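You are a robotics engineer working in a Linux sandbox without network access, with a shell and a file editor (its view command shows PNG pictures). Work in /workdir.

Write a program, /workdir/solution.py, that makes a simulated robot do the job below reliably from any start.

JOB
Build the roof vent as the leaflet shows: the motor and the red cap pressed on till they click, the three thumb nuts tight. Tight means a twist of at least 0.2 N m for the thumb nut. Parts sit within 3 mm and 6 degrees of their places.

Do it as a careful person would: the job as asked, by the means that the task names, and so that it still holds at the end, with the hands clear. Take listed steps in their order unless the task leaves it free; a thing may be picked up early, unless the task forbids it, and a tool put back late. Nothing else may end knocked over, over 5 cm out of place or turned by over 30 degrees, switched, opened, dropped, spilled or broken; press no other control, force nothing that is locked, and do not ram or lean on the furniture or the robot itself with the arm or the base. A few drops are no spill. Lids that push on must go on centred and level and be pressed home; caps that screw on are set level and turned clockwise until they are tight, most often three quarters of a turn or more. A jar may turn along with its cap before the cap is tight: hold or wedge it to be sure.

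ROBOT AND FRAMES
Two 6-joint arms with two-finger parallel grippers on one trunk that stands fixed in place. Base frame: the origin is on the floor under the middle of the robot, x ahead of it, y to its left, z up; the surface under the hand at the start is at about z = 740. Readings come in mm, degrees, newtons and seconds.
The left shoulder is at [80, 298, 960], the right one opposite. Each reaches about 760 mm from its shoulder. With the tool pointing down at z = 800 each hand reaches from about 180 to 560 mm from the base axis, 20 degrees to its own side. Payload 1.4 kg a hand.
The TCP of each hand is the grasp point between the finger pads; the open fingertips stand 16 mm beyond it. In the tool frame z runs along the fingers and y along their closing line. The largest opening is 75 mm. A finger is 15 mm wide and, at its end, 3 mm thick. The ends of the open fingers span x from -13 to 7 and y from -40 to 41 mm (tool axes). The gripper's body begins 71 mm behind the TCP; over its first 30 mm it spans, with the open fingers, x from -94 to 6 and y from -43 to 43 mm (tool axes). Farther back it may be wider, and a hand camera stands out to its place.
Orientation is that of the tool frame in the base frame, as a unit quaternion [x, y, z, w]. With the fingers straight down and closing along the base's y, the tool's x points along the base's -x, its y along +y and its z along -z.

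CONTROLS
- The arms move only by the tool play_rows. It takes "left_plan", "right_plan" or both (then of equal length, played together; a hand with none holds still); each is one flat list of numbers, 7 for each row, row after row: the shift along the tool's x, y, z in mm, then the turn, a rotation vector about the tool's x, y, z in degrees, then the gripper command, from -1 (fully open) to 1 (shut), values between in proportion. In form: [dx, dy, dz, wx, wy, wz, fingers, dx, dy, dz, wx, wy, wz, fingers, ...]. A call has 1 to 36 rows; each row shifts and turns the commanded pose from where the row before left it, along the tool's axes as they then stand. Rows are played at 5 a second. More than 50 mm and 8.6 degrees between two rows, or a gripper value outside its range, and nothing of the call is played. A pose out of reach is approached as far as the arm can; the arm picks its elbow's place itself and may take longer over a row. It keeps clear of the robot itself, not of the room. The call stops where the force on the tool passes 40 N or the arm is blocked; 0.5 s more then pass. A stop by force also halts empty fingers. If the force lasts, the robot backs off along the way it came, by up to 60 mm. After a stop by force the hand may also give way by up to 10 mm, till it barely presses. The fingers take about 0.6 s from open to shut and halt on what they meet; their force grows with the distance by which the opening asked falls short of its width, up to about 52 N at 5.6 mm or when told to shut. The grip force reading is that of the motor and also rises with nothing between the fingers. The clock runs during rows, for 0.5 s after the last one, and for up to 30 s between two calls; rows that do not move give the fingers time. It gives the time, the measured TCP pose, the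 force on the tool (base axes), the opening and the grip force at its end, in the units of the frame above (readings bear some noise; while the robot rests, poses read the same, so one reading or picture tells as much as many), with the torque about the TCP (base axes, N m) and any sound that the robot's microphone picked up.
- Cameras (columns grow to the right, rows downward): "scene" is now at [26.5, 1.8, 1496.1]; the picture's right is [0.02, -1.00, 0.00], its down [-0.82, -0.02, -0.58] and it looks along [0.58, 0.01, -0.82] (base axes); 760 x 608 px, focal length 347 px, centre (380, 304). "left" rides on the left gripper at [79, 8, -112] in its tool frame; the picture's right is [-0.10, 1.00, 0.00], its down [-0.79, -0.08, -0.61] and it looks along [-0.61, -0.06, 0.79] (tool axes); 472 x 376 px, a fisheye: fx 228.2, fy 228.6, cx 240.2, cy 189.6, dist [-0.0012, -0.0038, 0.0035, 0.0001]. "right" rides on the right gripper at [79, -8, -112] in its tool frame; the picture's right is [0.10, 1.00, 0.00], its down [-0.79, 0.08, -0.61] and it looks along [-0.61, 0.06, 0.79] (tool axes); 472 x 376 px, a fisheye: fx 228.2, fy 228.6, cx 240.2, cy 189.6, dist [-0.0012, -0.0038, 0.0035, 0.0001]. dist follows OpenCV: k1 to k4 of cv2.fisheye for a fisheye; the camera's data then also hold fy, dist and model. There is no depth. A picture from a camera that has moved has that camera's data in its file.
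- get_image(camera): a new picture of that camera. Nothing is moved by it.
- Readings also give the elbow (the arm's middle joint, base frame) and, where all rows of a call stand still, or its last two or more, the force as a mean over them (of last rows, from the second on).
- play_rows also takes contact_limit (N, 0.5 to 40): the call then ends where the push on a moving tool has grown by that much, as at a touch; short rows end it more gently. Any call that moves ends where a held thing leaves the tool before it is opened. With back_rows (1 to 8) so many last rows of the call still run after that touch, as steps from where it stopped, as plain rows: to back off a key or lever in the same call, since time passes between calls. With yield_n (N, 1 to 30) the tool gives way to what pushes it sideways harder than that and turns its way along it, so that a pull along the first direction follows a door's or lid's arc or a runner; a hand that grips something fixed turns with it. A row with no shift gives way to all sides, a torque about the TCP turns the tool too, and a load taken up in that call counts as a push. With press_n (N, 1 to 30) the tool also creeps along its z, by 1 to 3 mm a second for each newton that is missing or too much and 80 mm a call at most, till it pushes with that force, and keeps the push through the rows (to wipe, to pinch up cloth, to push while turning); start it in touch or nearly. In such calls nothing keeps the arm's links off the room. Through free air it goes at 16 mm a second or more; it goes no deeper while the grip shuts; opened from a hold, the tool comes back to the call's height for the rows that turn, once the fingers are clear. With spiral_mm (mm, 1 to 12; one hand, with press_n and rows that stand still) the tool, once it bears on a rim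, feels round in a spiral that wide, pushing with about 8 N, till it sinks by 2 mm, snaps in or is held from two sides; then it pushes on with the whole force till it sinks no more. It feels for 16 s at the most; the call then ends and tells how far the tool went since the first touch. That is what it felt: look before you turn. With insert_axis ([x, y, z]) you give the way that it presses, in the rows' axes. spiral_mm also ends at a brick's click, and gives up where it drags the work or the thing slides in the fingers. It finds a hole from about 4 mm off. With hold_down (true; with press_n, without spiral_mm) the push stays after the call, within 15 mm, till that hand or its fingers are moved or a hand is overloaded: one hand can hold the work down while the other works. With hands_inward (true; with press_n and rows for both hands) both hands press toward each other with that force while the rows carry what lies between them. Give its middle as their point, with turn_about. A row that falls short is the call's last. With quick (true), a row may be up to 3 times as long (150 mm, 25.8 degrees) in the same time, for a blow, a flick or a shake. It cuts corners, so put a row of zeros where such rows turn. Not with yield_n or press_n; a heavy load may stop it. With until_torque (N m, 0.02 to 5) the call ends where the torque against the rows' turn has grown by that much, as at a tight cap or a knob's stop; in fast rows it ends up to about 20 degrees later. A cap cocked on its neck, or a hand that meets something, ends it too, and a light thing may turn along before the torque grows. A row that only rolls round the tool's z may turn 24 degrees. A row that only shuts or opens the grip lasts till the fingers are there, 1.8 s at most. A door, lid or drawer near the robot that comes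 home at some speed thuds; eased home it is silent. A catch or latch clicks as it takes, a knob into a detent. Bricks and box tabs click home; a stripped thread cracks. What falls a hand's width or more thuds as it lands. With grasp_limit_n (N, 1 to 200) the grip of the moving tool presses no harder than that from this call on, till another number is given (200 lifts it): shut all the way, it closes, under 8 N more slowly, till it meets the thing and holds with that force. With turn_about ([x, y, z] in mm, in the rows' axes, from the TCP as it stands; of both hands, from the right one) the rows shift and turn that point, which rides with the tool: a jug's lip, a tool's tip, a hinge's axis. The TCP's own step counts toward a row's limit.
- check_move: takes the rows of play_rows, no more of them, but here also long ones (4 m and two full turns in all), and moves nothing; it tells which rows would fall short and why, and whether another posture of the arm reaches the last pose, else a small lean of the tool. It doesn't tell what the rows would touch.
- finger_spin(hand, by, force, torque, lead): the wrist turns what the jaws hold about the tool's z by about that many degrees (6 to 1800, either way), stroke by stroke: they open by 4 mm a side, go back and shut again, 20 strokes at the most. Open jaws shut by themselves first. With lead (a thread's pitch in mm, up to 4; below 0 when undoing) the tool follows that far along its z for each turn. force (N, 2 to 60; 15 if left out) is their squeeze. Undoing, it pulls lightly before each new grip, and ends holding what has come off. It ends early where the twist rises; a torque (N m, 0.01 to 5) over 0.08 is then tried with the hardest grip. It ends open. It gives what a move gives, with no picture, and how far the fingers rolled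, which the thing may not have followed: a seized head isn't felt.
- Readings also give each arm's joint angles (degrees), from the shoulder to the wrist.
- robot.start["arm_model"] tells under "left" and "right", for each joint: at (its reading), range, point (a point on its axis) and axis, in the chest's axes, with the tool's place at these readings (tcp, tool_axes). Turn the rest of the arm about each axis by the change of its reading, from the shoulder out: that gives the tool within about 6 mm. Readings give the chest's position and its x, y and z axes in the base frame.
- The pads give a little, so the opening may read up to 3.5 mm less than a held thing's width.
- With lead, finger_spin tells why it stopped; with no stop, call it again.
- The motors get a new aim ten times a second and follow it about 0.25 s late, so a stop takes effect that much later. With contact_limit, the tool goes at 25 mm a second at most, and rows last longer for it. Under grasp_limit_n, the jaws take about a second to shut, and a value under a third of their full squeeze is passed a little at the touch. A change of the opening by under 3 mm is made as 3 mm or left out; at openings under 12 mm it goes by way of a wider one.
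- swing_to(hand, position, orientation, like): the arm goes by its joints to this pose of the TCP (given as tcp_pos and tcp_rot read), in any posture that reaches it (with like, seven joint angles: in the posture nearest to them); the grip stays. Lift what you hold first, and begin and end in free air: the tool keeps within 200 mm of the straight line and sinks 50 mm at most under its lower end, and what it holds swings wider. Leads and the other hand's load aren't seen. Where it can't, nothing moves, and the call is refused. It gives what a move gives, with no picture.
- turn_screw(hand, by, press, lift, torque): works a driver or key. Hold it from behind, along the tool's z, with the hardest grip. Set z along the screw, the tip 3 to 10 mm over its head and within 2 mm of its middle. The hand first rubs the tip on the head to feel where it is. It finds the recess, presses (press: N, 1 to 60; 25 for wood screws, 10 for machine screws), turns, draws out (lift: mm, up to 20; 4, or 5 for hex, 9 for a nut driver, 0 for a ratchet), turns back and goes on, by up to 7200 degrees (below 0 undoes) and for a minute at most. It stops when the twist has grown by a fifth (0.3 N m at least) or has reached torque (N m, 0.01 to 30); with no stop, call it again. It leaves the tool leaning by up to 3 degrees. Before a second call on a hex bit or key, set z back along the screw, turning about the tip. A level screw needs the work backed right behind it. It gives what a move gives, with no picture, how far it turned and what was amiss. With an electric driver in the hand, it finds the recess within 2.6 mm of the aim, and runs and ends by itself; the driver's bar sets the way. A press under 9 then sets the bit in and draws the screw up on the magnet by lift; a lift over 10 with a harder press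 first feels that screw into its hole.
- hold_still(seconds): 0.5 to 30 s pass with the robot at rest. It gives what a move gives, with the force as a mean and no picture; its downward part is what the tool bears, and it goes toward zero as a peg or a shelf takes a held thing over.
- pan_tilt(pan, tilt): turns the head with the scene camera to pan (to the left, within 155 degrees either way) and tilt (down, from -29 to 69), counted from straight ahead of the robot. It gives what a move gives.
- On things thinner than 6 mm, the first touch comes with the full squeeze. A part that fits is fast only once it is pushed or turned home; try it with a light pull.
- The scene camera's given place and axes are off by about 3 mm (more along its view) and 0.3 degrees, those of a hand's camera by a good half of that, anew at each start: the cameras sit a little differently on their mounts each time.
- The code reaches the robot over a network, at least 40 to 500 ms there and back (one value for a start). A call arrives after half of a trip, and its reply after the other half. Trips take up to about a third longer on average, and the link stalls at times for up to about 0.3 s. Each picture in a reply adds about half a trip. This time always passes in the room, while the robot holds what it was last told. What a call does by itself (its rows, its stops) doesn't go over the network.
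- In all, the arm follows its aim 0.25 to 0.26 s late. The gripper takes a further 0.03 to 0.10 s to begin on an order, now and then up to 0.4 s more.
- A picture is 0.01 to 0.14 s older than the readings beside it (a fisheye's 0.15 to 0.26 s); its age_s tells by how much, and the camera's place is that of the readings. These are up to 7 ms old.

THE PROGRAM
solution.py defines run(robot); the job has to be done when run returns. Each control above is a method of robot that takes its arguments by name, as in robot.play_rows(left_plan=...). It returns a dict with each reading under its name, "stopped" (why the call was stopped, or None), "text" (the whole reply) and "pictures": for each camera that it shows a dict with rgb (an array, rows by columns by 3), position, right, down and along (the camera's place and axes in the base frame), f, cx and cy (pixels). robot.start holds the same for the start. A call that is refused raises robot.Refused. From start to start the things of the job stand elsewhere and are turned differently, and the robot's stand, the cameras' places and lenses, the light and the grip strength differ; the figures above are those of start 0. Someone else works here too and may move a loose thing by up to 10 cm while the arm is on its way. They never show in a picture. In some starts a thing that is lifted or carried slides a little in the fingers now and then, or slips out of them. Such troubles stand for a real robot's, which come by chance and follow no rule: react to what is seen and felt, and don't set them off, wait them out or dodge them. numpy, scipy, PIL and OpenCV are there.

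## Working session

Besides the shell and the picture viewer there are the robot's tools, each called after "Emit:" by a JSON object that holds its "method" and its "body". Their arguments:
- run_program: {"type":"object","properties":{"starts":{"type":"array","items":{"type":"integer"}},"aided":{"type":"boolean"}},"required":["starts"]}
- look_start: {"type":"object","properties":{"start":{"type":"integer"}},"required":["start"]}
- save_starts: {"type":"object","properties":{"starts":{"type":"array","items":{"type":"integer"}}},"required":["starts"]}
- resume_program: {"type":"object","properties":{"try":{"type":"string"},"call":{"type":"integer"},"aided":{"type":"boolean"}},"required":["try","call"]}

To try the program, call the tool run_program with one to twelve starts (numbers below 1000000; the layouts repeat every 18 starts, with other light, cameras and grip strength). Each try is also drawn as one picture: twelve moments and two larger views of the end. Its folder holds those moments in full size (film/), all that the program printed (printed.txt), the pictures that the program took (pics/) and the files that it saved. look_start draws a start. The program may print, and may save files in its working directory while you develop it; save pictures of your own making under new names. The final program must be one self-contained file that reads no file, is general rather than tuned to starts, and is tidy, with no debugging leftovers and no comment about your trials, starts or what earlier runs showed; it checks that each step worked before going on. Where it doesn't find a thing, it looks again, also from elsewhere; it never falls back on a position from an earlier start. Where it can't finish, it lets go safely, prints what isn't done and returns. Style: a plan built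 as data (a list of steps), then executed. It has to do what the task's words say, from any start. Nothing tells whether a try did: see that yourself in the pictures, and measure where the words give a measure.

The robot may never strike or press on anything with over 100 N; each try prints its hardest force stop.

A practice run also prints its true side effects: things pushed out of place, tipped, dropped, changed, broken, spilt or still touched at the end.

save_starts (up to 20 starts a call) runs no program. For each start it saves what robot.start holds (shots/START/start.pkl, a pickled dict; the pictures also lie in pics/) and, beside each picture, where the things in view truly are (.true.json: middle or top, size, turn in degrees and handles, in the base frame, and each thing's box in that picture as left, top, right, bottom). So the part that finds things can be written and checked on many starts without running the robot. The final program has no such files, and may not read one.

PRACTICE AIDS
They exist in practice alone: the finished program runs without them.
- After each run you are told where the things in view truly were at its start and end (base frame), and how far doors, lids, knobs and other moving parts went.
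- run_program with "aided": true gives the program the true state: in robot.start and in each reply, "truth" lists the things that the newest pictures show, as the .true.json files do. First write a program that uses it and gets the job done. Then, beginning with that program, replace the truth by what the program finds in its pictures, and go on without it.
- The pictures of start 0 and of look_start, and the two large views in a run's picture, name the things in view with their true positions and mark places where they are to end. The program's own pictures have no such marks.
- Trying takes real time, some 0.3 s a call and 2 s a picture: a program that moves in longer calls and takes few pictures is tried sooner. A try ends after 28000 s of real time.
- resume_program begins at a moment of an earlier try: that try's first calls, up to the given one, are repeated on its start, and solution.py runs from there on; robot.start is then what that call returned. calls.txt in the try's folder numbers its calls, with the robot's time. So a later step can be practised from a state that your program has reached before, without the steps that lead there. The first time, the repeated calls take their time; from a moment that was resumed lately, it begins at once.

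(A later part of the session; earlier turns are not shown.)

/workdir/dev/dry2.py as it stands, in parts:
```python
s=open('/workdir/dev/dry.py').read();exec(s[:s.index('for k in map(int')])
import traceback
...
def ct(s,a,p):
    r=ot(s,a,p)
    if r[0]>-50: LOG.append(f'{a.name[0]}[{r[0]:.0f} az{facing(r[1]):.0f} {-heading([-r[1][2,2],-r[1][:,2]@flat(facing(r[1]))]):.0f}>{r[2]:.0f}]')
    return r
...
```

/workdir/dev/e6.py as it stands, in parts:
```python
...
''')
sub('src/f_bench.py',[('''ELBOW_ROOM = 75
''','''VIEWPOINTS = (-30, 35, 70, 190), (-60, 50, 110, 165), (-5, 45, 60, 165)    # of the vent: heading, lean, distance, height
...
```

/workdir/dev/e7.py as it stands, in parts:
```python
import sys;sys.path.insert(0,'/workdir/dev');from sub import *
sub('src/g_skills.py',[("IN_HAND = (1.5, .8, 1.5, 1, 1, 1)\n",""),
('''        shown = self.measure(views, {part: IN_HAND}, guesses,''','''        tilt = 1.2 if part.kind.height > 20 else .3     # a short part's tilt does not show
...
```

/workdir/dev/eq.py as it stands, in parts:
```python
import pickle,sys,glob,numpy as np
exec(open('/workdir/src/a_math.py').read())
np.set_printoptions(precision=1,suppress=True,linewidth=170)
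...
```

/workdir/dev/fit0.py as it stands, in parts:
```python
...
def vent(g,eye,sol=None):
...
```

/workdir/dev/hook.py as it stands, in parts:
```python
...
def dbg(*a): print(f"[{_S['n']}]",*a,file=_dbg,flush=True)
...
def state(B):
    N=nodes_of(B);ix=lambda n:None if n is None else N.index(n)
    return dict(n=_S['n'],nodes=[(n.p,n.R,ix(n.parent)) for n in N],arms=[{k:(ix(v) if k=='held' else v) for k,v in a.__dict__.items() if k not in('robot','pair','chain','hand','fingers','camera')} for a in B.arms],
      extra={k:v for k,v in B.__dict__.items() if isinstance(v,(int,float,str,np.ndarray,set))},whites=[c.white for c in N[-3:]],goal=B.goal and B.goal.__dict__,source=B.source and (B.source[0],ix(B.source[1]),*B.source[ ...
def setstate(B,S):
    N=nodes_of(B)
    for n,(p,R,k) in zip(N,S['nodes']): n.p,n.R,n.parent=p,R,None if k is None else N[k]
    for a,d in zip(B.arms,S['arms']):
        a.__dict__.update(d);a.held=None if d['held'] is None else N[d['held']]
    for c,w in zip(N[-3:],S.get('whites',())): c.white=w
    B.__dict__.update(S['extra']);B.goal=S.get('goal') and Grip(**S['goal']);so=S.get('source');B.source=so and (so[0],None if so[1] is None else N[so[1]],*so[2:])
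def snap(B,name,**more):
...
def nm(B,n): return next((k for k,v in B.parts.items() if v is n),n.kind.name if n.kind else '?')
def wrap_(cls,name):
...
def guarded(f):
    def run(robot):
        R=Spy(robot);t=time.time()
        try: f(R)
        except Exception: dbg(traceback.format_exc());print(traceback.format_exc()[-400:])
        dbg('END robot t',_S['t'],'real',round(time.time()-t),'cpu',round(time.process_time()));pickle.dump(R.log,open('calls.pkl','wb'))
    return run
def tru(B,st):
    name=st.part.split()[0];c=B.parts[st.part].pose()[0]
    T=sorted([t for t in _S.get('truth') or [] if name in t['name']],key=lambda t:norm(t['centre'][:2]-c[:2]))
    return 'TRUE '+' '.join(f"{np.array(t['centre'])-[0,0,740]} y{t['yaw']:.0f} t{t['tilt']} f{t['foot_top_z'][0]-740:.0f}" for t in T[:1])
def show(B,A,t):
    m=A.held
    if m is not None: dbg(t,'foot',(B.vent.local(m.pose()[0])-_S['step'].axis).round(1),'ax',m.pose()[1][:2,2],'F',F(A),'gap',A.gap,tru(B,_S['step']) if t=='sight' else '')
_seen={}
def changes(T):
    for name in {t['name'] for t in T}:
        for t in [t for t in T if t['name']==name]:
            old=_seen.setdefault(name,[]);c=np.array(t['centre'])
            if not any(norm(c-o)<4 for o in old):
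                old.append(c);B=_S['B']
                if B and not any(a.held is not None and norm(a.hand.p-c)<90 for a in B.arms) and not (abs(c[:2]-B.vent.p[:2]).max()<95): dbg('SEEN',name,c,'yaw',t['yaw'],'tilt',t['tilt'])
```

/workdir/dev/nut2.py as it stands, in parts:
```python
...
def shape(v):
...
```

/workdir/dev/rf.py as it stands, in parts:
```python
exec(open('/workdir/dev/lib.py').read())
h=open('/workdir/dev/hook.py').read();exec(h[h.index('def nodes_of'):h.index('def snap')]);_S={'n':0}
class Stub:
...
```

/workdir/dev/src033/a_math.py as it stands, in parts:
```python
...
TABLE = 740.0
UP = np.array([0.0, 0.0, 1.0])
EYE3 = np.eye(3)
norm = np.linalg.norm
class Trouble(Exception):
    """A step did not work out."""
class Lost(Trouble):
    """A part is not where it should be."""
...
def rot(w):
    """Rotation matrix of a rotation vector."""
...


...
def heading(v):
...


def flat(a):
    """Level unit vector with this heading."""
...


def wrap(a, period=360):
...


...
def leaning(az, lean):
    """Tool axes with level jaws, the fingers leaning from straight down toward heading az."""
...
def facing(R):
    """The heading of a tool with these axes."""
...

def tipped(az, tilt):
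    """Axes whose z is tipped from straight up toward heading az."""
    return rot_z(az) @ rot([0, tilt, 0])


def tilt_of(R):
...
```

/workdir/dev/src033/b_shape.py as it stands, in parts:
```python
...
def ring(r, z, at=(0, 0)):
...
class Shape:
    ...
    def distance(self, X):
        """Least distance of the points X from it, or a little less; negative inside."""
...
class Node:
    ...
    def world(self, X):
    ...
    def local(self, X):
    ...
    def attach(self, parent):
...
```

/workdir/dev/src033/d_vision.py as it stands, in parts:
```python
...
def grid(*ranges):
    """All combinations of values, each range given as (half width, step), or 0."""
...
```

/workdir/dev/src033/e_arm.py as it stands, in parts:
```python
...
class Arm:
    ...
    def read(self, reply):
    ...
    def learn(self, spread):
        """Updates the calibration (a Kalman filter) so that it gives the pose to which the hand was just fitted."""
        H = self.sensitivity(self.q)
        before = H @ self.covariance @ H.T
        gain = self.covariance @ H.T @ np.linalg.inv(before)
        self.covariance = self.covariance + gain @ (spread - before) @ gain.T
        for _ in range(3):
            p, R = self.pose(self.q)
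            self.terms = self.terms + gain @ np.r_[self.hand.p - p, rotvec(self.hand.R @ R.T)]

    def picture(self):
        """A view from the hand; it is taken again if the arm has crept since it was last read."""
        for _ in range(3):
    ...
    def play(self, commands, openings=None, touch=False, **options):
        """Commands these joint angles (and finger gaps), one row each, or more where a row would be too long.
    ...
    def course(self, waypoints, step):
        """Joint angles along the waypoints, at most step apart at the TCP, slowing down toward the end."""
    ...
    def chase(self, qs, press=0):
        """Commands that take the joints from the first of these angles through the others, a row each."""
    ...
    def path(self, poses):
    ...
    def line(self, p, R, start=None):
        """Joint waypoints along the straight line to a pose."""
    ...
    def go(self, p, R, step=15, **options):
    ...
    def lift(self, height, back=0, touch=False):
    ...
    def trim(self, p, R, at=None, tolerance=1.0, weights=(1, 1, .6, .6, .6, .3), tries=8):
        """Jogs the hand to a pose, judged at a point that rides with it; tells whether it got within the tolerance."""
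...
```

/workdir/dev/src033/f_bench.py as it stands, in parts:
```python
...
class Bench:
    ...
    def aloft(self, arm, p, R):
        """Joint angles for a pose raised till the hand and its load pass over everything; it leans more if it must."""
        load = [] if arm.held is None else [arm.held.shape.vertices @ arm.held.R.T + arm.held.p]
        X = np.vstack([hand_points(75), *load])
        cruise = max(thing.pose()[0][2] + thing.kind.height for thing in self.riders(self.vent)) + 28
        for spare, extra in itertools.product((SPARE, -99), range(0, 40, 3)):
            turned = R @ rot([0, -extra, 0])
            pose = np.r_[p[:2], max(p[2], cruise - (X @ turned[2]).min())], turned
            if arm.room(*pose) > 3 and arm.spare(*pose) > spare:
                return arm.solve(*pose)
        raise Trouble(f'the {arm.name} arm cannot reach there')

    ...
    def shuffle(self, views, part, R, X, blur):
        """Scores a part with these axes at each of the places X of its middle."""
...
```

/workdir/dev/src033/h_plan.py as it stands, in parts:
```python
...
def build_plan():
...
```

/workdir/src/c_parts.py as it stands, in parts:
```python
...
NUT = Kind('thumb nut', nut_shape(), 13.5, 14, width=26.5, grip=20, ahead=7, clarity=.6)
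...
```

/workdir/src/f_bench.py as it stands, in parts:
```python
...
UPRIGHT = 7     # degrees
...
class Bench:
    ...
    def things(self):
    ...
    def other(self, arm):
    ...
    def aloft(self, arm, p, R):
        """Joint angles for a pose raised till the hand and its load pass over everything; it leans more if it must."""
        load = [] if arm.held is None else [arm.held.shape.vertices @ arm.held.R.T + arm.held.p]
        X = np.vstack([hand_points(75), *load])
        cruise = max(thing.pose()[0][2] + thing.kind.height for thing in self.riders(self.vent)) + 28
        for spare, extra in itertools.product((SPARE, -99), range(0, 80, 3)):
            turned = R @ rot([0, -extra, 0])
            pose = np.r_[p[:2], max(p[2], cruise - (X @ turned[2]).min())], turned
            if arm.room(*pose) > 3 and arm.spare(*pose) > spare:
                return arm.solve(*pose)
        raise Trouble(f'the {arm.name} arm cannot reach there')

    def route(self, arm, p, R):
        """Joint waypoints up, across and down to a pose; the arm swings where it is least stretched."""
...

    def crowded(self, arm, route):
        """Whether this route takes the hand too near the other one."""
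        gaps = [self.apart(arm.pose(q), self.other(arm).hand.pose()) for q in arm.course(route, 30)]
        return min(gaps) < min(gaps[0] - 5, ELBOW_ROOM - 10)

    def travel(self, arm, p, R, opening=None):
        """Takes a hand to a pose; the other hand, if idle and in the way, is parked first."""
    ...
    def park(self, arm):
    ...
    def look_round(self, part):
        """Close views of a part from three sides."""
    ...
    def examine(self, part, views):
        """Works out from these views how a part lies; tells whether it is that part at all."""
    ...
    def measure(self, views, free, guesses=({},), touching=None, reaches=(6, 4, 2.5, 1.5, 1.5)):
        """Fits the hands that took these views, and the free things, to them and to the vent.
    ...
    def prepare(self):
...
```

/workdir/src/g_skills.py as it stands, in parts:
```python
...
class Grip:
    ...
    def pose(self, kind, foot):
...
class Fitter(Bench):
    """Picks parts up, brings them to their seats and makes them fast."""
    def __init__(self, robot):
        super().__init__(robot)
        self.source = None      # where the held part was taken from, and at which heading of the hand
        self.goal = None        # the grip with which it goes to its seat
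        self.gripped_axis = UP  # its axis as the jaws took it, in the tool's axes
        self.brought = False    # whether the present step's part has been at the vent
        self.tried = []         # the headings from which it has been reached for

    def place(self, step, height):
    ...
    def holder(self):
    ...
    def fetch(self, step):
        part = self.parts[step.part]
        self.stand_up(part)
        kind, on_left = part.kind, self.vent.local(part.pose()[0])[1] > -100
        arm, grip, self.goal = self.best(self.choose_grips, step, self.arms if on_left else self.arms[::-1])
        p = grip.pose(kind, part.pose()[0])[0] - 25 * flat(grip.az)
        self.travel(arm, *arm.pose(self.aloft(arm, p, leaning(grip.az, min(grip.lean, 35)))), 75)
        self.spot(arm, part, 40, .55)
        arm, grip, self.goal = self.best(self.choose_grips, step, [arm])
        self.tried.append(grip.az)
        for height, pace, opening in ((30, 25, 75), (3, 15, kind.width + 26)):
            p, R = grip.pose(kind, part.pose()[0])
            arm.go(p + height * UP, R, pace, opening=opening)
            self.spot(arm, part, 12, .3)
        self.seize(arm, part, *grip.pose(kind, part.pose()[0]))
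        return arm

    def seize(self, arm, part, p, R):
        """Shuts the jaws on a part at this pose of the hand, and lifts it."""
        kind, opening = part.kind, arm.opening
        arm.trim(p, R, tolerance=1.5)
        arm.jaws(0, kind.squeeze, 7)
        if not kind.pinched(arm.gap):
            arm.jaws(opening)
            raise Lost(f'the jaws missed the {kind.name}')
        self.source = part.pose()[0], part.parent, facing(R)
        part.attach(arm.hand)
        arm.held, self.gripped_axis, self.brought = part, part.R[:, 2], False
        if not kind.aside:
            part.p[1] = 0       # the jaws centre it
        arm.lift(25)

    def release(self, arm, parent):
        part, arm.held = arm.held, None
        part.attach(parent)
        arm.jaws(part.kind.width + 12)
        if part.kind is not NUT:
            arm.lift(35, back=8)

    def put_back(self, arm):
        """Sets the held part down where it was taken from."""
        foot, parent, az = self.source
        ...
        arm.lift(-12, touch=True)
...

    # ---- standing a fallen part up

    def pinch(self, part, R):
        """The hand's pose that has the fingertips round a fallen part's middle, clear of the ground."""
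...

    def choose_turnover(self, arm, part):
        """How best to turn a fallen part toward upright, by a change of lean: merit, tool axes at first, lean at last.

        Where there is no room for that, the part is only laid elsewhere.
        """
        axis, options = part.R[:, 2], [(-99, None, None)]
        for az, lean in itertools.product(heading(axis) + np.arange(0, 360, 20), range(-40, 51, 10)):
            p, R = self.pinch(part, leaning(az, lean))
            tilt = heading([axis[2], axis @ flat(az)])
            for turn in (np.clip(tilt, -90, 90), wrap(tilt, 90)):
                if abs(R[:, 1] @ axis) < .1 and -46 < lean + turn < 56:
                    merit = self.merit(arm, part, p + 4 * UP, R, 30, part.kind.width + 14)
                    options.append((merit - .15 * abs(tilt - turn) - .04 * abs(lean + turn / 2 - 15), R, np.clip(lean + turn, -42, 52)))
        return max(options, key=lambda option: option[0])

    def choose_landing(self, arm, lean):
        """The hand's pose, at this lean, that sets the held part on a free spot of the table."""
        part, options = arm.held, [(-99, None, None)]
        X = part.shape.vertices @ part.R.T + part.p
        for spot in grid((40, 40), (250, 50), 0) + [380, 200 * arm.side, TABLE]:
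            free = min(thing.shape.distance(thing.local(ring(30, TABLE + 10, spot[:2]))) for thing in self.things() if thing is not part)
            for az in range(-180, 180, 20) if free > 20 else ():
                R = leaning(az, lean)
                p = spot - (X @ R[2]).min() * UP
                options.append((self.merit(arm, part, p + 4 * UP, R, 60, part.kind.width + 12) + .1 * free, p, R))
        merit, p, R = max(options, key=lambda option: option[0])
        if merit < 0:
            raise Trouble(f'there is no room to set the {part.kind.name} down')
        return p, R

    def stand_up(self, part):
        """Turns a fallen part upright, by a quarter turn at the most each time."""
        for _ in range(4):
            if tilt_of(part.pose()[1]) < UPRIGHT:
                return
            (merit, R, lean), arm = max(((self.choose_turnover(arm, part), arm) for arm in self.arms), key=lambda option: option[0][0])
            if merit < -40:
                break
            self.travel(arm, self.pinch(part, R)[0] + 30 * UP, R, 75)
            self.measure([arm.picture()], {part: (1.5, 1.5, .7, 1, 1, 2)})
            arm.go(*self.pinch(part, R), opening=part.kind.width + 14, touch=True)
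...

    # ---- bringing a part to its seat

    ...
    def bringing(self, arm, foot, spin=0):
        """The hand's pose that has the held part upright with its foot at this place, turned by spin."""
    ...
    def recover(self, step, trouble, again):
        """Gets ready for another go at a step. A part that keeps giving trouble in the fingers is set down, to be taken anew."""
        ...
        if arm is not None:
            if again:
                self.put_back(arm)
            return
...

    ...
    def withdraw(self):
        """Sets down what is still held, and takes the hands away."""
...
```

```bash
cd /workdir; export OMP_NUM_THREADS=1 OPENBLAS_NUM_THREADS=1; cat > /tmp/e2.py <<'E'
import sys;sys.path.insert(0,'/workdir/dev');from sub import *
sub('src/a_math.py',[('''def tipped(az, tilt):''','''def tip_toward(v, az):
    """How far a direction is tipped from straight up toward heading az."""
    return heading([v[2], v @ flat(az)])


def tipped(az, tilt):''')])
F='src/f_bench.py'
sub(F,[('''range(0, 80, 3)):
            turned = R @ rot([0, -extra, 0])''','''range(0, 40, 3)):
            turned = R @ rot([0, -extra - max(tip_toward(-R[:, 2], facing(R)), 0), 0])'''),
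('''    def crowded(self''','''    def first_in_reach(self, arm, options):
        """The best of the options (merit, place, tool axes, ...) that the hand can come down to."""
        for option in sorted(options, key=lambda option: -option[0]):
            with contextlib.suppress(Trouble):
                arm.line(*option[1:3], arm.pose(self.aloft(arm, *option[1:3])))
                return option
        return (-99,)

    def crowded(self''')])
G='src/g_skills.py'
cut(G,'    def choose_turnover(','    # ---- bringing a part to its seat','''    def choose_turnover(self, arm, part):
        """How best to turn a fallen part toward upright by a change of lean: merit, first pose, last lean.

        Where there is no room for that, the part is only laid elsewhere.
        """
        axis, options = part.R[:, 2], []
        for az, lean in itertools.product(heading(axis) + np.arange(0, 360, 20), range(-40, 51, 10)):
            (p, R), tilt = self.pinch(part, leaning(az, lean)), tip_toward(axis, az)
            for turn in (np.clip(tilt, -90, 90), wrap(tilt, 90)):
                if abs(R[:, 1] @ axis) < .1 and -46 < lean + turn < 56:
                    merit = self.merit(arm, part, p + 4 * UP, R, 30, part.kind.width + 14)
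                    merit -= .12 * abs(tilt - turn) + .04 * abs(lean + turn / 2 - 15)
                    options += [(merit, p, R, np.clip(lean + turn, -42, 52))] * int(merit > -25)
        return self.first_in_reach(arm, options)

    def choose_landing(self, arm, lean):
        """The pose, at this lean, that sets the held part on a free spot of the table, with room to turn it further."""
        part, options = arm.held, []
        X = part.shape.vertices @ part.R.T + part.p
        for spot in grid((40, 40), (250, 50), 0) + [390, 200 * arm.side, TABLE]:
            free = min(thing.shape.distance(thing.local(ring(30, TABLE + 10, spot[:2]))) for thing in self.things() if thing is not part)
            for az in range(-180, 180, 20) if free > 15 else ():
                p, R = spot - (X @ leaning(az, lean)[2]).min() * UP, leaning(az, lean)
                merits = [self.merit(arm, part, spot + 20 * UP, leaning(az, end), 40, part.kind.width + 14) for end in (-40, 50)]
                options.append((min(merits) + .1 * min(free, 50), p, R))
        merit, *pose = self.first_in_reach(arm, options)
        if merit < 0:
            raise Trouble(f'there is no room to set the {part.kind.name} down')
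        return pose

    def stand_up(self, part):
        """Turns a fallen part upright, by a quarter turn at the most."""
        arm, (merit, *choice) = max(((arm, self.choose_turnover(arm, part)) for arm in self.arms), key=lambda option: option[1][0])
        if not choice:
            raise Trouble(f'no hand gets at the fallen {part.kind.name}')
        p, R, lean = choice
        self.travel(arm, p + 30 * UP, R, 75)
        self.measure([arm.picture()], {part: (1.5, 1.5, .7, 1, 1, 2)})
        arm.go(*self.pinch(part, R), opening=part.kind.width + 14, touch=True)
        self.seize(arm, part, *self.pinch(part, R))
        self.set_down(arm, *self.choose_landing(arm, lean), None)
        if not self.examine(part, self.look_round(part)):
            raise Lost(f'the {part.kind.name} has rolled away')

''')
cut(G,'    def put_back(','    # ---- standing a','''    def set_down(self, arm, p, R, parent):
        """Lets the held part go where it touches down with the hand at this pose."""
        self.travel(arm, p + 12 * UP, R)
        arm.trim(p + 10 * UP, R, arm.held.pose()[0])
        arm.lift(-12.5, touch=True)
        self.release(arm, parent)

    def put_back(self, arm):
        """Sets the held part down as it was found."""
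        foot, axes, parent = self.source
        R = axes @ arm.held.R.T
        self.set_down(arm, foot - R @ arm.held.p, R, parent)

''')
sub(G,[('self.source = part.pose()[0], part.parent, facing(R)','self.source = *part.pose(), part.parent'),
("# where the held part was taken from, and at which heading of the hand","# the pose and the parent that the held part had"),
('''        self.stand_up(part)
''','''        for _ in range(3):
            if tilt_of(part.pose()[1]) > UPRIGHT:
                self.stand_up(part)
        if tilt_of(part.pose()[1]) > UPRIGHT:
            raise Trouble(f'the {part.kind.name} does not stand up')
'''),
('            if again:\n','            if again or tilt_of(self.source[1]) > UPRIGHT:\n'),
('''        if part.kind is not NUT:
            arm.lift(35, back=8)''','''        if part.kind is not NUT or parent is not self.vent:
            arm.lift(35, back=8)'''),
])
sub('dev/hook.py',[("source=B.source and (B.source[0],ix(B.source[1]),*B.source[2:]))","source=B.source and (*B.source[:2],ix(B.source[2])))"),
("B.source=so and (so[0],None if so[1] is None else N[so[1]],*so[2:])","B.source=so and ((*so[:2],None if so[2] is None else N[so[2]]) if np.ndim(so[1])==2 else (so[0],EYE3,None))")])
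E
python /tmp/e2.py; python - <<'E'
s=open('/workdir/dev/dry2.py').read()
a=s.index("    if r[0]>-50");b=s.index('\n',a)
s=s[:a]+"    if r[0]>-50: LOG.append(f'{a.name[0]}[{r[0]:.0f} az{facing(r[2]):.0f} {-tip_toward(-r[2][:,2],facing(r[2])):.0f}>{r[3]:.0f}]')"+s[b:]
open('/workdir/dev/dry2.py','w').write(s)
E
python dev/dry2.py 0 2 4 > /tmp/g1.txt 2>&1 & python dev/dry2.py 5 10 13 > /tmp/g2.txt 2>&1; wait; cat /tmp/g1.txt /tmp/g2.txt | sed 's/\. / /g; s/\.\]/]/g'
```

```text
0 motor v3 t90@[477 377] l[24 az49 50>-40] v3 t0@[349 395] 9s
0 sleeve 1 v3 t90@[467 232] l[16 az-51 -0>0] v3 t90@[354 423] l[23 az-100 -40>50] v3 t0@[352 412] seize=-0.2; set_down=-0.1; release=-0.3; stand_up=-0.2; 15s
0 nut 1 v3 t180@[467 218] l[10 az-90 50>-40] r[-0 az50 50>50] v3 t90@[350 399] l[25 az-100 -40>50] v3 t0@[351 408] stand_up=-0.5; seize=-0.6; release=-1.4; set_down=-1.4; fetch=-0.6; 15s
0 nut 0 v3 t35@[448 170] l[25 az42 10>-25] r[25 az42 50>15] v3 t0@[ 352 -348] seize=0.6; set_down=0.0; release=0.4; 8s
0 cap v3 t129@[419 315] l[4 az67 30>-9] v3 t90@[351 407] l[23 az-100 -40>50] v3 t0@[352 409] stand_up=-1.5; seize=-1.2; set_down=-1.9; release=-1.9; fetch=-0.0; 10s
2 motor v3 t90@[495 324] l[25 az-266 -40>50] v3 t0@[354 354] 7s
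2 sleeve 1 v3 t90@[555 260] l[22 az36 50>-40] v3 t0@[346 342] stand_up=-0.5; seize=-0.1; 8s
2 nut 1 v3 t180@[437 280] l[2 az-101 -0>0] v3 t180@[350 349] l[12 az-98 -40>50] v3 t90@[352 354] l[24 az60 -40>50] v3 t0@[354 357] stand_up=-0.5; seize=-0.3; set_down=-2.9; release=-3.2; fetch=2.3; 15s
2 nut 0 v3 t35@[435 215] l[27 az-24 30>-5] v3 t0@[350 348] set_down=0.7; release=0.4; seize=0.0; 7s
2 cap v3 t129@[429 363] l[17 az-12 -0>39] v3 t90@[350 347] l[24 az60 -40>50] v3 t0@[355 358] set_down=-1.8; release=-1.8; stand_up=-0.2; seize=-0.2; 9s
4 motor v3 t90@[429 364] l[17 az-46 10>10] v3 t90@[346 429] l[22 az80 -40>50] v3 t0@[351 455] 9s
4 sleeve 1 v3 t90@[475 193] l[11 az-25 50>-40] v3 t0@[349 441] stand_up=-0.5; seize=-0.3; 6s
4 nut 1 v3 t180@[412 233] l[2 az-11 -10>-10] r[5 az89 50>-40] v3 t90@[ 349 -350] r[24 az40 50>-40] v3 t0@[ 345 -354] stand_up=-0.5; seize=0.2; set_down=-0.7; release=-0.7; 16s
4 nut 0 v3 t35@[368 206] l[15 az74 30>-5] r[17 az74 50>15] v3 t0@[ 351 -348] stand_up=0.5; seize=-0.7; set_down=-0.3; release=-1.4; fetch=2.3; 8s
4 cap v3 t129@[343 343] l[16 az-1 -0>-39] v3 t90@[350 451] l[21 az80 50>-40] v3 t0@[349 442] set_down=-1.1; release=-1.1; stand_up=-0.4; seize=-0.4; 8s
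5 motor v3 t90@[392 287] l[13 az19 40>40] v3 t90@[347 382] l[25 az80 -40>50] v3 t0@[351 405] stand_up=-2.0; set_down=2.3; release=2.1; 13s
5 sleeve 1 v3 t90@[480 220] l[16 az18 20>20] v3 t90@[355 427] l[21 az80 50>-40] v3 t0@[348 389] set_down=-1.4; release=-1.6; stand_up=-0.4; seize=-0.4; 11s
5 nut 1 v3 t180@[454 199] l[12 az-263 -40>50] r[13 az57 50>-40] v3 t90@[ 350 -350] r[24 az40 50>-40] v3 t0@[ 345 -354] stand_up=-0.5; seize=-1.2; set_down=-0.7; release=-0.7; 17s
5 nut 0 v3 t35@[413 131] l[26 az-39 -0>-35] v3 t0@[349 393] stand_up=2.0; seize=0.1; set_down=-0.8; release=-1.0; fetch=-0.5; 8s
5 cap v3 t129@[381 282] l[20 az20 50>-40] v3 t39@[350 398] l[27 az-100 -10>29] v3 t0@[351 405] stand_up=1.7; seize=1.0; set_down=-1.3; release=-1.3; fetch=-0.7; 9s
10 motor v3 t90@[462 328] l[-13 az-16 50>50] v3 t90@[347 384] l[26 az80 -40>50] v3 t0@[351 405] stand_up=-3.3; 9s
10 sleeve 1 v3 t90@[496 268] l[18 az5 50>-40] v3 t0@[348 393] stand_up=-0.5; seize=-0.6; 7s
10 nut 1 v3 t180@[405 246] l[12 az-127 -40>50] r[13 az53 50>-40] v3 t90@[ 350 -350] r[24 az40 50>-40] v3 t0@[ 345 -354] stand_up=-0.5; seize=-1.1; set_down=-0.7; release=-0.7; 14s
10 nut 0 v3 t35@[401 196] l[23 az27 50>15] r[24 az27 50>15] v3 t0@[ 353 -348] stand_up=2.4; set_down=0.0; release=0.2; seize=0.4; 7s
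10 cap v3 t129@[398 352] l[8 az52 -0>39] v3 t90@[349 399] l[24 az80 -40>50] v3 t0@[352 409] stand_up=-0.2; set_down=-1.9; release=-1.9; seize=-0.2; 8s
13 motor v3 t90@[452 350] l[18 az28 -0>0] v3 t90@[347 428] l[22 az80 -40>50] v3 t0@[351 455] 9s
13 sleeve 1 v3 t90@[401 252] l[-2 az-32 20>20] v3 t90@[347 431] l[19 az80 -40>50] v3 t0@[352 461] stand_up=-2.2; seize=-0.2; set_down=-1.4; release=-0.9; 8s
13 nut 1 v1 t180@[316 303] l[12 az-254 -40>50] r[13 az66 50>-40] v3 t90@[ 349 -351] r[24 az40 50>-40] v3 t0@[ 345 -354] FAIL no hand reaches both the thumb nut and its seat ['<module>', 'fetch', 'best'] stand_up=-0.4; seize=0.5; set_down=-0.7; release=-0.7; 11s
13 nut 0 v2 t35@[317 213] l[28 az17 -0>-35] v3 t0@[349 444] set_down=-1.0; release=-0.6; fetch=-2.9; seize=0.7; 11s
13 cap v3 t129@[403 317] l[-9 az-15 10>49] v3 t90@[350 450] l[18 az80 -40>50] v3 t0@[351 458] stand_up=-3.7; seize=-0.5; set_down=-1.9; release=-1.9; 10s
```

```bash
cd /workdir; export OMP_NUM_THREADS=1 OPENBLAS_NUM_THREADS=1; python - <<'E'
import sys;sys.path.insert(0,'/workdir/dev');from sub import *
sub('src/g_skills.py',[("options.append((min(merits) + .1 * min(free, 50), p, R))","options.append((min(merits) + .1 * min(free, 50) - .02 * abs(spot[1] - self.vent.p[1] - 150), p, R))")])
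open('dev/hook.py','a').write('''@wrap_(Bench,'glimpse')
def _(o,B,v,t,c):
    s=o(B,v,t,c);dbg('GLIMPSE',f'{nm(B,t)} {t.p.round()} {s:.2f}');return s
@wrap_(Bench,'examine')
def _(o,B,part,views):
    st=state(B);t0=time.process_time();r=o(B,part,views);c=part.world(part.kind.height/2*UP);name=nm(B,part).split()[0]
    T=sorted([t for t in _S.get('truth') or [] if name in t['name']],key=lambda t:norm(t['centre']-c))[:1]
    dbg('EXAMINE',name,r,'v',len(views),'at',c.round(),'tilt',round(tilt_of(part.R)),*[f"err {(c-t['centre']).round(1)} true tilt {t['tilt']}" for t in T],f'{time.process_time()-t0:.0f}s')
    pickle.dump(dict(state=st,name=nm(B,part),truth=T,views=[(v.node.p,v.node.R,v.node.white,v.image.clip(0,255).astype(np.uint8),v.f,v.centre,v.dist) for v in views]),open(f"x{_S['n']:04d}.pkl",'wb'));return r
@wrap_(Fitter,'choose_turnover')
def _(o,B,a,p):
    r=o(B,a,p)
    if r[0]>-50: dbg('turnover',f'{a.name[0]}[{r[0]:.0f} az{facing(r[2]):.0f} {-tip_toward(-r[2][:,2],facing(r[2])):.0f}>{r[3]:.0f}]')
    return r
''')
open('dev/drop2.py','w').write('''def run(robot):
    B=Fitter(robot);B.prepare();P={s.part:s for s in build_plan()};rng=np.random.default_rng(int(abs(robot.start['left_tcp_pos'][0])*10))
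    names=[f'sleeve {rng.integers(3)}',f'nut {rng.integers(3)}','cap','motor'];rng.shuffle(names)
    for name in names[:3]:
        st=_S['step']=P[name];B.tried=[];part=B.parts[name];dbg('STEP',name)
        try: A=B.fetch(st)
        except Trouble as e:
            dbg('FAIL',e);continue
        p,R=B.bringing(A,B.place(st,max(st.mouth+18,72)),wrap(B.goal.az-facing(A.hand.R)));route=B.route(A,p,R);B.park(B.other(A))
        C=A.chase(A.course(route,40));k=int(rng.integers(5,9));A.held=None
        A.play(C[:k+1],[0]*(k-1)+[part.kind.width+8]*2,touch=True);A.play([A.q]*8,touch=True);A.read(robot.hold_still(seconds=.5))
        part.attach(None);B.brought=False;mishap=Lost('slipped')
        for attempt in range(3):
            try:
                B.recover(st,mishap,attempt%2==1);A=B.holder() or B.fetch(st);A.picture();dbg('FETCHED',name,'gap',A.gap,'err',(part.pose()[0]+part.kind.height/2*UP).round(1),tru(B,st));B.put_back(A);break
            except (Trouble,robot.Refused) as e: mishap=e
        else: dbg('GAVEUP',mishap)
    B.withdraw()
run=guarded(run)
''')
E
python dev/dry2.py 13 4 2>&1 | sed 's/\. / /g; s/\.\]/]/g' | cut -c1-200; dev/mk.sh dev/drop2.py
```

```text
13 motor v3 t90@[452 350] l[18 az28 -0>0] v3 t90@[347 428] l[22 az80 -40>50] v3 t0@[351 455] 11s
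13 sleeve 1 v3 t90@[401 252] l[-2 az-32 20>20] v3 t90@[347 431] l[19 az80 -40>50] v3 t0@[352 461] stand_up=-2.2; seize=-0.2; set_down=-1.4; release=-0.9; 10s
13 nut 1 v1 t180@[316 303] l[12 az-254 -40>50] r[13 az66 50>-40] v2 t90@[349   1] l[27 az-40 50>-40] r[22 az-40 50>-40] v3 t0@[349 444] stand_up=-0.4; seize=0.5; set_down=-0.7; release=-0.3; 18s
13 nut 0 v2 t35@[317 213] l[28 az17 -0>-35] v3 t0@[349 444] set_down=-1.0; release=-0.6; fetch=-2.9; seize=0.7; 11s
13 cap v3 t129@[403 317] l[-9 az-15 10>49] v3 t90@[350 450] l[18 az80 -40>50] v3 t0@[351 458] stand_up=-3.7; seize=-0.5; set_down=-1.9; release=-1.9; 8s
4 motor v3 t90@[429 364] l[17 az-46 10>10] v3 t90@[346 429] l[22 az80 -40>50] v3 t0@[351 455] 9s
4 sleeve 1 v3 t90@[475 193] l[11 az-25 50>-40] v3 t0@[349 441] stand_up=-0.5; seize=-0.3; 7s
4 nut 1 v3 t180@[412 233] l[2 az-11 -10>-10] r[5 az89 50>-40] v3 t90@[390 -50] l[16 az-60 20>20] r[24 az-240 50>-40] v3 t0@[393 -56] stand_up=-0.5; seize=0.2; set_down=-0.7; release=-0.7; 16s
4 nut 0 v3 t35@[368 206] l[15 az74 30>-5] r[17 az74 50>15] v3 t0@[389 -47] stand_up=0.5; seize=0.3; set_down=0.1; release=0.0; 9s
4 cap v3 t129@[343 343] l[16 az-1 -0>-39] v3 t90@[350 451] l[21 az80 50>-40] v3 t0@[349 442] set_down=-1.1; release=-1.1; stand_up=-0.4; seize=-0.4; 8s
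```

Emit:
{"method": "run_program", "body": {"starts": [180,181,182,183,184,185], "aided": true}}

```text
start 180: the program ran to its end; ended at 850 s after 341 calls; force stops 0; side effects: none; picture: runs/034_start180/film.png
truly, at the start (base frame, mm): fan wheel middle [627.0, 190.0, 752.0], turned -73.0 degrees; fly screen middle [667.0, 398.0, 764.0], turned -61.0 degrees; vent dome middle [560.0, -235.0, 768.0], turned -93.0 degrees; spacer sleeve middle [479.0, 293.0, 777.0], turned -80.0 degrees; spacer sleeve middle [487.0, 244.0, 777.0], turned -80.0 degrees; spacer sleeve middle [496.0, 195.0, 777.0], turned -80.0 degrees; fan motor middle [466.0, 344.0, 786.0], turned -80.0 degrees; shaft cap middle [411.0, 335.0, 761.0], turned -80.0 degrees; thumb nut middle [424.0, 284.0, 759.0], turned -80.0 degrees; thumb nut middle [432.0, 235.0, 759.0], turned -80.0 degrees; thumb nut middle [441.0, 185.0, 759.0], turned -80.0 degrees; parts board middle [456.0, 264.0, 752.0], turned -80.0 degrees
truly, at the end (base frame, mm):

start 181: the program ran to its end; ended at 510 s after 197 calls; force stops 0; side effects: none; picture: runs/034_start181/film.png
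truly, at the start (base frame, mm): fan wheel middle [665.0, 218.0, 752.0], turned -97.0 degrees; fly screen middle [686.0, 395.0, 764.0], turned -65.0 degrees; vent dome middle [583.0, -308.0, 768.0], turned -98.0 degrees; spacer sleeve middle [525.0, 264.0, 777.0], turned -93.0 degrees; spacer sleeve middle [523.0, 214.0, 777.0], turned -93.0 degrees; spacer sleeve middle [520.0, 164.0, 777.0], turned -93.0 degrees; fan motor middle [524.0, 316.0, 786.0], turned -93.0 degrees; shaft cap middle [468.0, 319.0, 761.0], turned -93.0 degrees; thumb nut middle [469.0, 267.0, 759.0], turned -93.0 degrees; thumb nut middle [467.0, 217.0, 759.0], turned -93.0 degrees; thumb nut middle [464.0, 167.0, 759.0], turned -93.0 degrees; parts board middle [496.0, 240.0, 752.0], turned -93.0 degrees
truly, at the end (base frame, mm): fan wheel middle [665.0, 218.0, 752.0], turned -97.0 degrees; fly screen middle [686.0, 395.0, 764.0], turned -65.0 degrees; vent dome middle [583.0, -308.0, 768.0], turned -98.0 degrees; spacer sleeve middle [525.0, 265.0, 777.0], turned -93.0 degrees; spacer sleeve middle [522.0, 214.0, 777.0], turned -93.0 degrees; spacer sleeve middle [520.0, 164.0, 777.0], turned -93.0 degrees; fan motor middle [361.0, -51.0, 782.0], turned 148.0 degrees; shaft cap middle [493.0, 239.0, 761.0], turned -103.0 degrees; thumb nut middle [469.0, 267.0, 759.0], turned -93.0 degrees; thumb nut middle [358.0, 155.0, 747.0], turned -85.0 degrees; thumb nut middle [464.0, 166.0, 759.0], turned -93.0 degrees; parts board middle [495.0, 241.0, 752.0], turned -93.0 degrees

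start 182: the program ran to its end; ended at 501 s after 207 calls; force stops 0; side effects: none; picture: runs/034_start182/film.png
truly, at the start (base frame, mm): fan wheel middle [639.0, 223.0, 752.0], turned -90.0 degrees; fly screen middle [631.0, 372.0, 764.0], turned -77.0 degrees; vent dome middle [504.0, -244.0, 768.0], turned -72.0 degrees; spacer sleeve middle [509.0, 304.0, 777.0], turned -92.0 degrees; spacer sleeve middle [507.0, 254.0, 777.0], turned -92.0 degrees; spacer sleeve middle [506.0, 204.0, 777.0], turned -92.0 degrees; fan motor middle [507.0, 356.0, 786.0], turned -92.0 degrees; shaft cap middle [451.0, 358.0, 761.0], turned -92.0 degrees; thumb nut middle [453.0, 306.0, 759.0], turned -92.0 degrees; thumb nut middle [451.0, 256.0, 759.0], turned -92.0 degrees; thumb nut middle [450.0, 206.0, 759.0], turned -92.0 degrees; parts board middle [480.0, 280.0, 752.0], turned -92.0 degrees
truly, at the end (base frame, mm): fan wheel middle [639.0, 223.0, 752.0], turned -90.0 degrees; fly screen middle [633.0, 372.0, 764.0], turned -77.0 degrees; vent dome middle [504.0, -244.0, 768.0], turned -72.0 degrees; spacer sleeve middle [509.0, 304.0, 777.0], turned -92.0 degrees; spacer sleeve middle [507.0, 254.0, 777.0], turned -92.0 degrees; spacer sleeve middle [343.0, 346.0, 765.0], turned -46.0 degrees; fan motor middle [346.0, 148.0, 782.0], turned 178.0 degrees; shaft cap middle [486.0, 252.0, 761.0], turned -107.0 degrees; thumb nut middle [453.0, 306.0, 759.0], turned -92.0 degrees; thumb nut middle [451.0, 256.0, 759.0], turned -92.0 degrees; thumb nut middle [450.0, 206.0, 759.0], turned -92.0 degrees; parts board middle [480.0, 280.0, 752.0], turned -92.0 degrees

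start 183: the program ran to its end; ended at 500 s after 194 calls; force stops 0; side effects: none; picture: runs/034_start183/film.png
truly, at the start (base frame, mm): fan wheel middle [667.0, 208.0, 752.0], turned -80.0 degrees; fly screen middle [611.0, 362.0, 764.0], turned -78.0 degrees; vent dome middle [561.0, -284.0, 768.0], turned -88.0 degrees; spacer sleeve middle [494.0, 260.0, 777.0], turned -89.0 degrees; spacer sleeve middle [495.0, 210.0, 777.0], turned -89.0 degrees; spacer sleeve middle [495.0, 160.0, 777.0], turned -89.0 degrees; fan motor middle [489.0, 312.0, 786.0], turned -89.0 degrees; shaft cap middle [434.0, 311.0, 761.0], turned -89.0 degrees; thumb nut middle [438.0, 259.0, 759.0], turned -89.0 degrees; thumb nut middle [439.0, 209.0, 759.0], turned -89.0 degrees; thumb nut middle [439.0, 159.0, 759.0], turned -89.0 degrees; parts board middle [466.0, 235.0, 752.0], turned -89.0 degrees
truly, at the end (base frame, mm): fan wheel middle [667.0, 208.0, 752.0], turned -80.0 degrees; fly screen middle [611.0, 362.0, 764.0], turned -78.0 degrees; vent dome middle [561.0, -284.0, 768.0], turned -88.0 degrees; spacer sleeve middle [493.0, 260.0, 777.0], turned -89.0 degrees; spacer sleeve middle [494.0, 210.0, 777.0], turned -89.0 degrees; spacer sleeve middle [495.0, 160.0, 777.0], turned -89.0 degrees; fan motor middle [496.0, 297.0, 794.0], turned -92.0 degrees; shaft cap middle [358.0, -45.0, 749.0], turned -134.0 degrees; thumb nut middle [460.0, 265.0, 759.0], turned -92.0 degrees; thumb nut middle [438.0, 209.0, 759.0], turned -89.0 degrees; thumb nut middle [439.0, 159.0, 759.0], turned -89.0 degrees; parts board middle [466.0, 235.0, 752.0], turned -89.0 degrees

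start 184: the program ran to its end; ended at 552 s after 199 calls; force stops 0; side effects: none; picture: runs/034_start184/film.png
truly, at the start (base frame, mm): fan wheel middle [561.0, 177.0, 752.0], turned -113.0 degrees; fly screen middle [577.0, 393.0, 764.0], turned -60.0 degrees; vent dome middle [548.0, -307.0, 768.0], turned -63.0 degrees; spacer sleeve middle [441.0, 290.0, 777.0], turned -91.0 degrees; spacer sleeve middle [440.0, 240.0, 777.0], turned -91.0 degrees; spacer sleeve middle [439.0, 190.0, 777.0], turned -91.0 degrees; fan motor middle [438.0, 343.0, 786.0], turned -91.0 degrees; shaft cap middle [382.0, 344.0, 761.0], turned -91.0 degrees; thumb nut middle [385.0, 292.0, 759.0], turned -91.0 degrees; thumb nut middle [384.0, 242.0, 759.0], turned -91.0 degrees; thumb nut middle [383.0, 192.0, 759.0], turned -91.0 degrees; parts board middle [413.0, 266.0, 752.0], turned -91.0 degrees
truly, at the end (base frame, mm): fan wheel middle [562.0, 177.0, 752.0], turned -113.0 degrees; fly screen middle [582.0, 396.0, 764.0], turned -59.0 degrees; vent dome middle [548.0, -307.0, 768.0], turned -63.0 degrees; spacer sleeve middle [441.0, 291.0, 777.0], turned -91.0 degrees; spacer sleeve middle [440.0, 241.0, 777.0], turned -91.0 degrees; spacer sleeve middle [505.0, 114.0, 774.0], turned -98.0 degrees; fan motor middle [352.0, 456.0, 782.0], turned 46.0 degrees; shaft cap middle [399.0, 335.0, 761.0], turned -94.0 degrees; thumb nut middle [385.0, 292.0, 759.0], turned -91.0 degrees; thumb nut middle [384.0, 242.0, 759.0], turned -91.0 degrees; thumb nut middle [383.0, 192.0, 759.0], turned -91.0 degrees; parts board middle [412.0, 266.0, 752.0], turned -91.0 degrees

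start 185: the program ran to its end; ended at 416 s after 173 calls; force stops 0; side effects: vent motor on the floor; picture: runs/034_start185/film.png
truly, at the start (base frame, mm): fan wheel middle [701.0, 193.0, 752.0], turned -115.0 degrees; fly screen middle [713.0, 383.0, 764.0], turned -51.0 degrees; vent dome middle [513.0, -255.0, 768.0], turned -111.0 degrees; spacer sleeve middle [438.0, 264.0, 777.0], turned -61.0 degrees; spacer sleeve middle [463.0, 221.0, 777.0], turned -61.0 degrees; spacer sleeve middle [487.0, 177.0, 777.0], turned -61.0 degrees; fan motor middle [409.0, 308.0, 786.0], turned -61.0 degrees; shaft cap middle [361.0, 280.0, 761.0], turned -61.0 degrees; thumb nut middle [389.0, 237.0, 759.0], turned -61.0 degrees; thumb nut middle [414.0, 193.0, 759.0], turned -61.0 degrees; thumb nut middle [438.0, 150.0, 759.0], turned -61.0 degrees; parts board middle [426.0, 229.0, 752.0], turned -61.0 degrees
truly, at the end (base frame, mm): fan wheel middle [701.0, 193.0, 752.0], turned -115.0 degrees; fly screen middle [713.0, 383.0, 764.0], turned -51.0 degrees; vent dome middle [513.0, -255.0, 768.0], turned -111.0 degrees; spacer sleeve middle [438.0, 264.0, 777.0], turned -61.0 degrees; spacer sleeve middle [306.0, 92.0, 746.0], turned -81.0 degrees; spacer sleeve middle [486.0, 177.0, 777.0], turned -64.0 degrees; fan motor middle [390.0, 420.0, 16.0], turned 13.0 degrees; shaft cap middle [356.0, 281.0, 761.0], turned -61.0 degrees; thumb nut middle [389.0, 237.0, 759.0], turned -61.0 degrees; thumb nut middle [413.0, 193.0, 759.0], turned -61.0 degrees; thumb nut middle [437.0, 150.0, 759.0], turned -61.0 degrees; parts board middle [425.0, 229.0, 752.0], turned -61.0 degrees
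```

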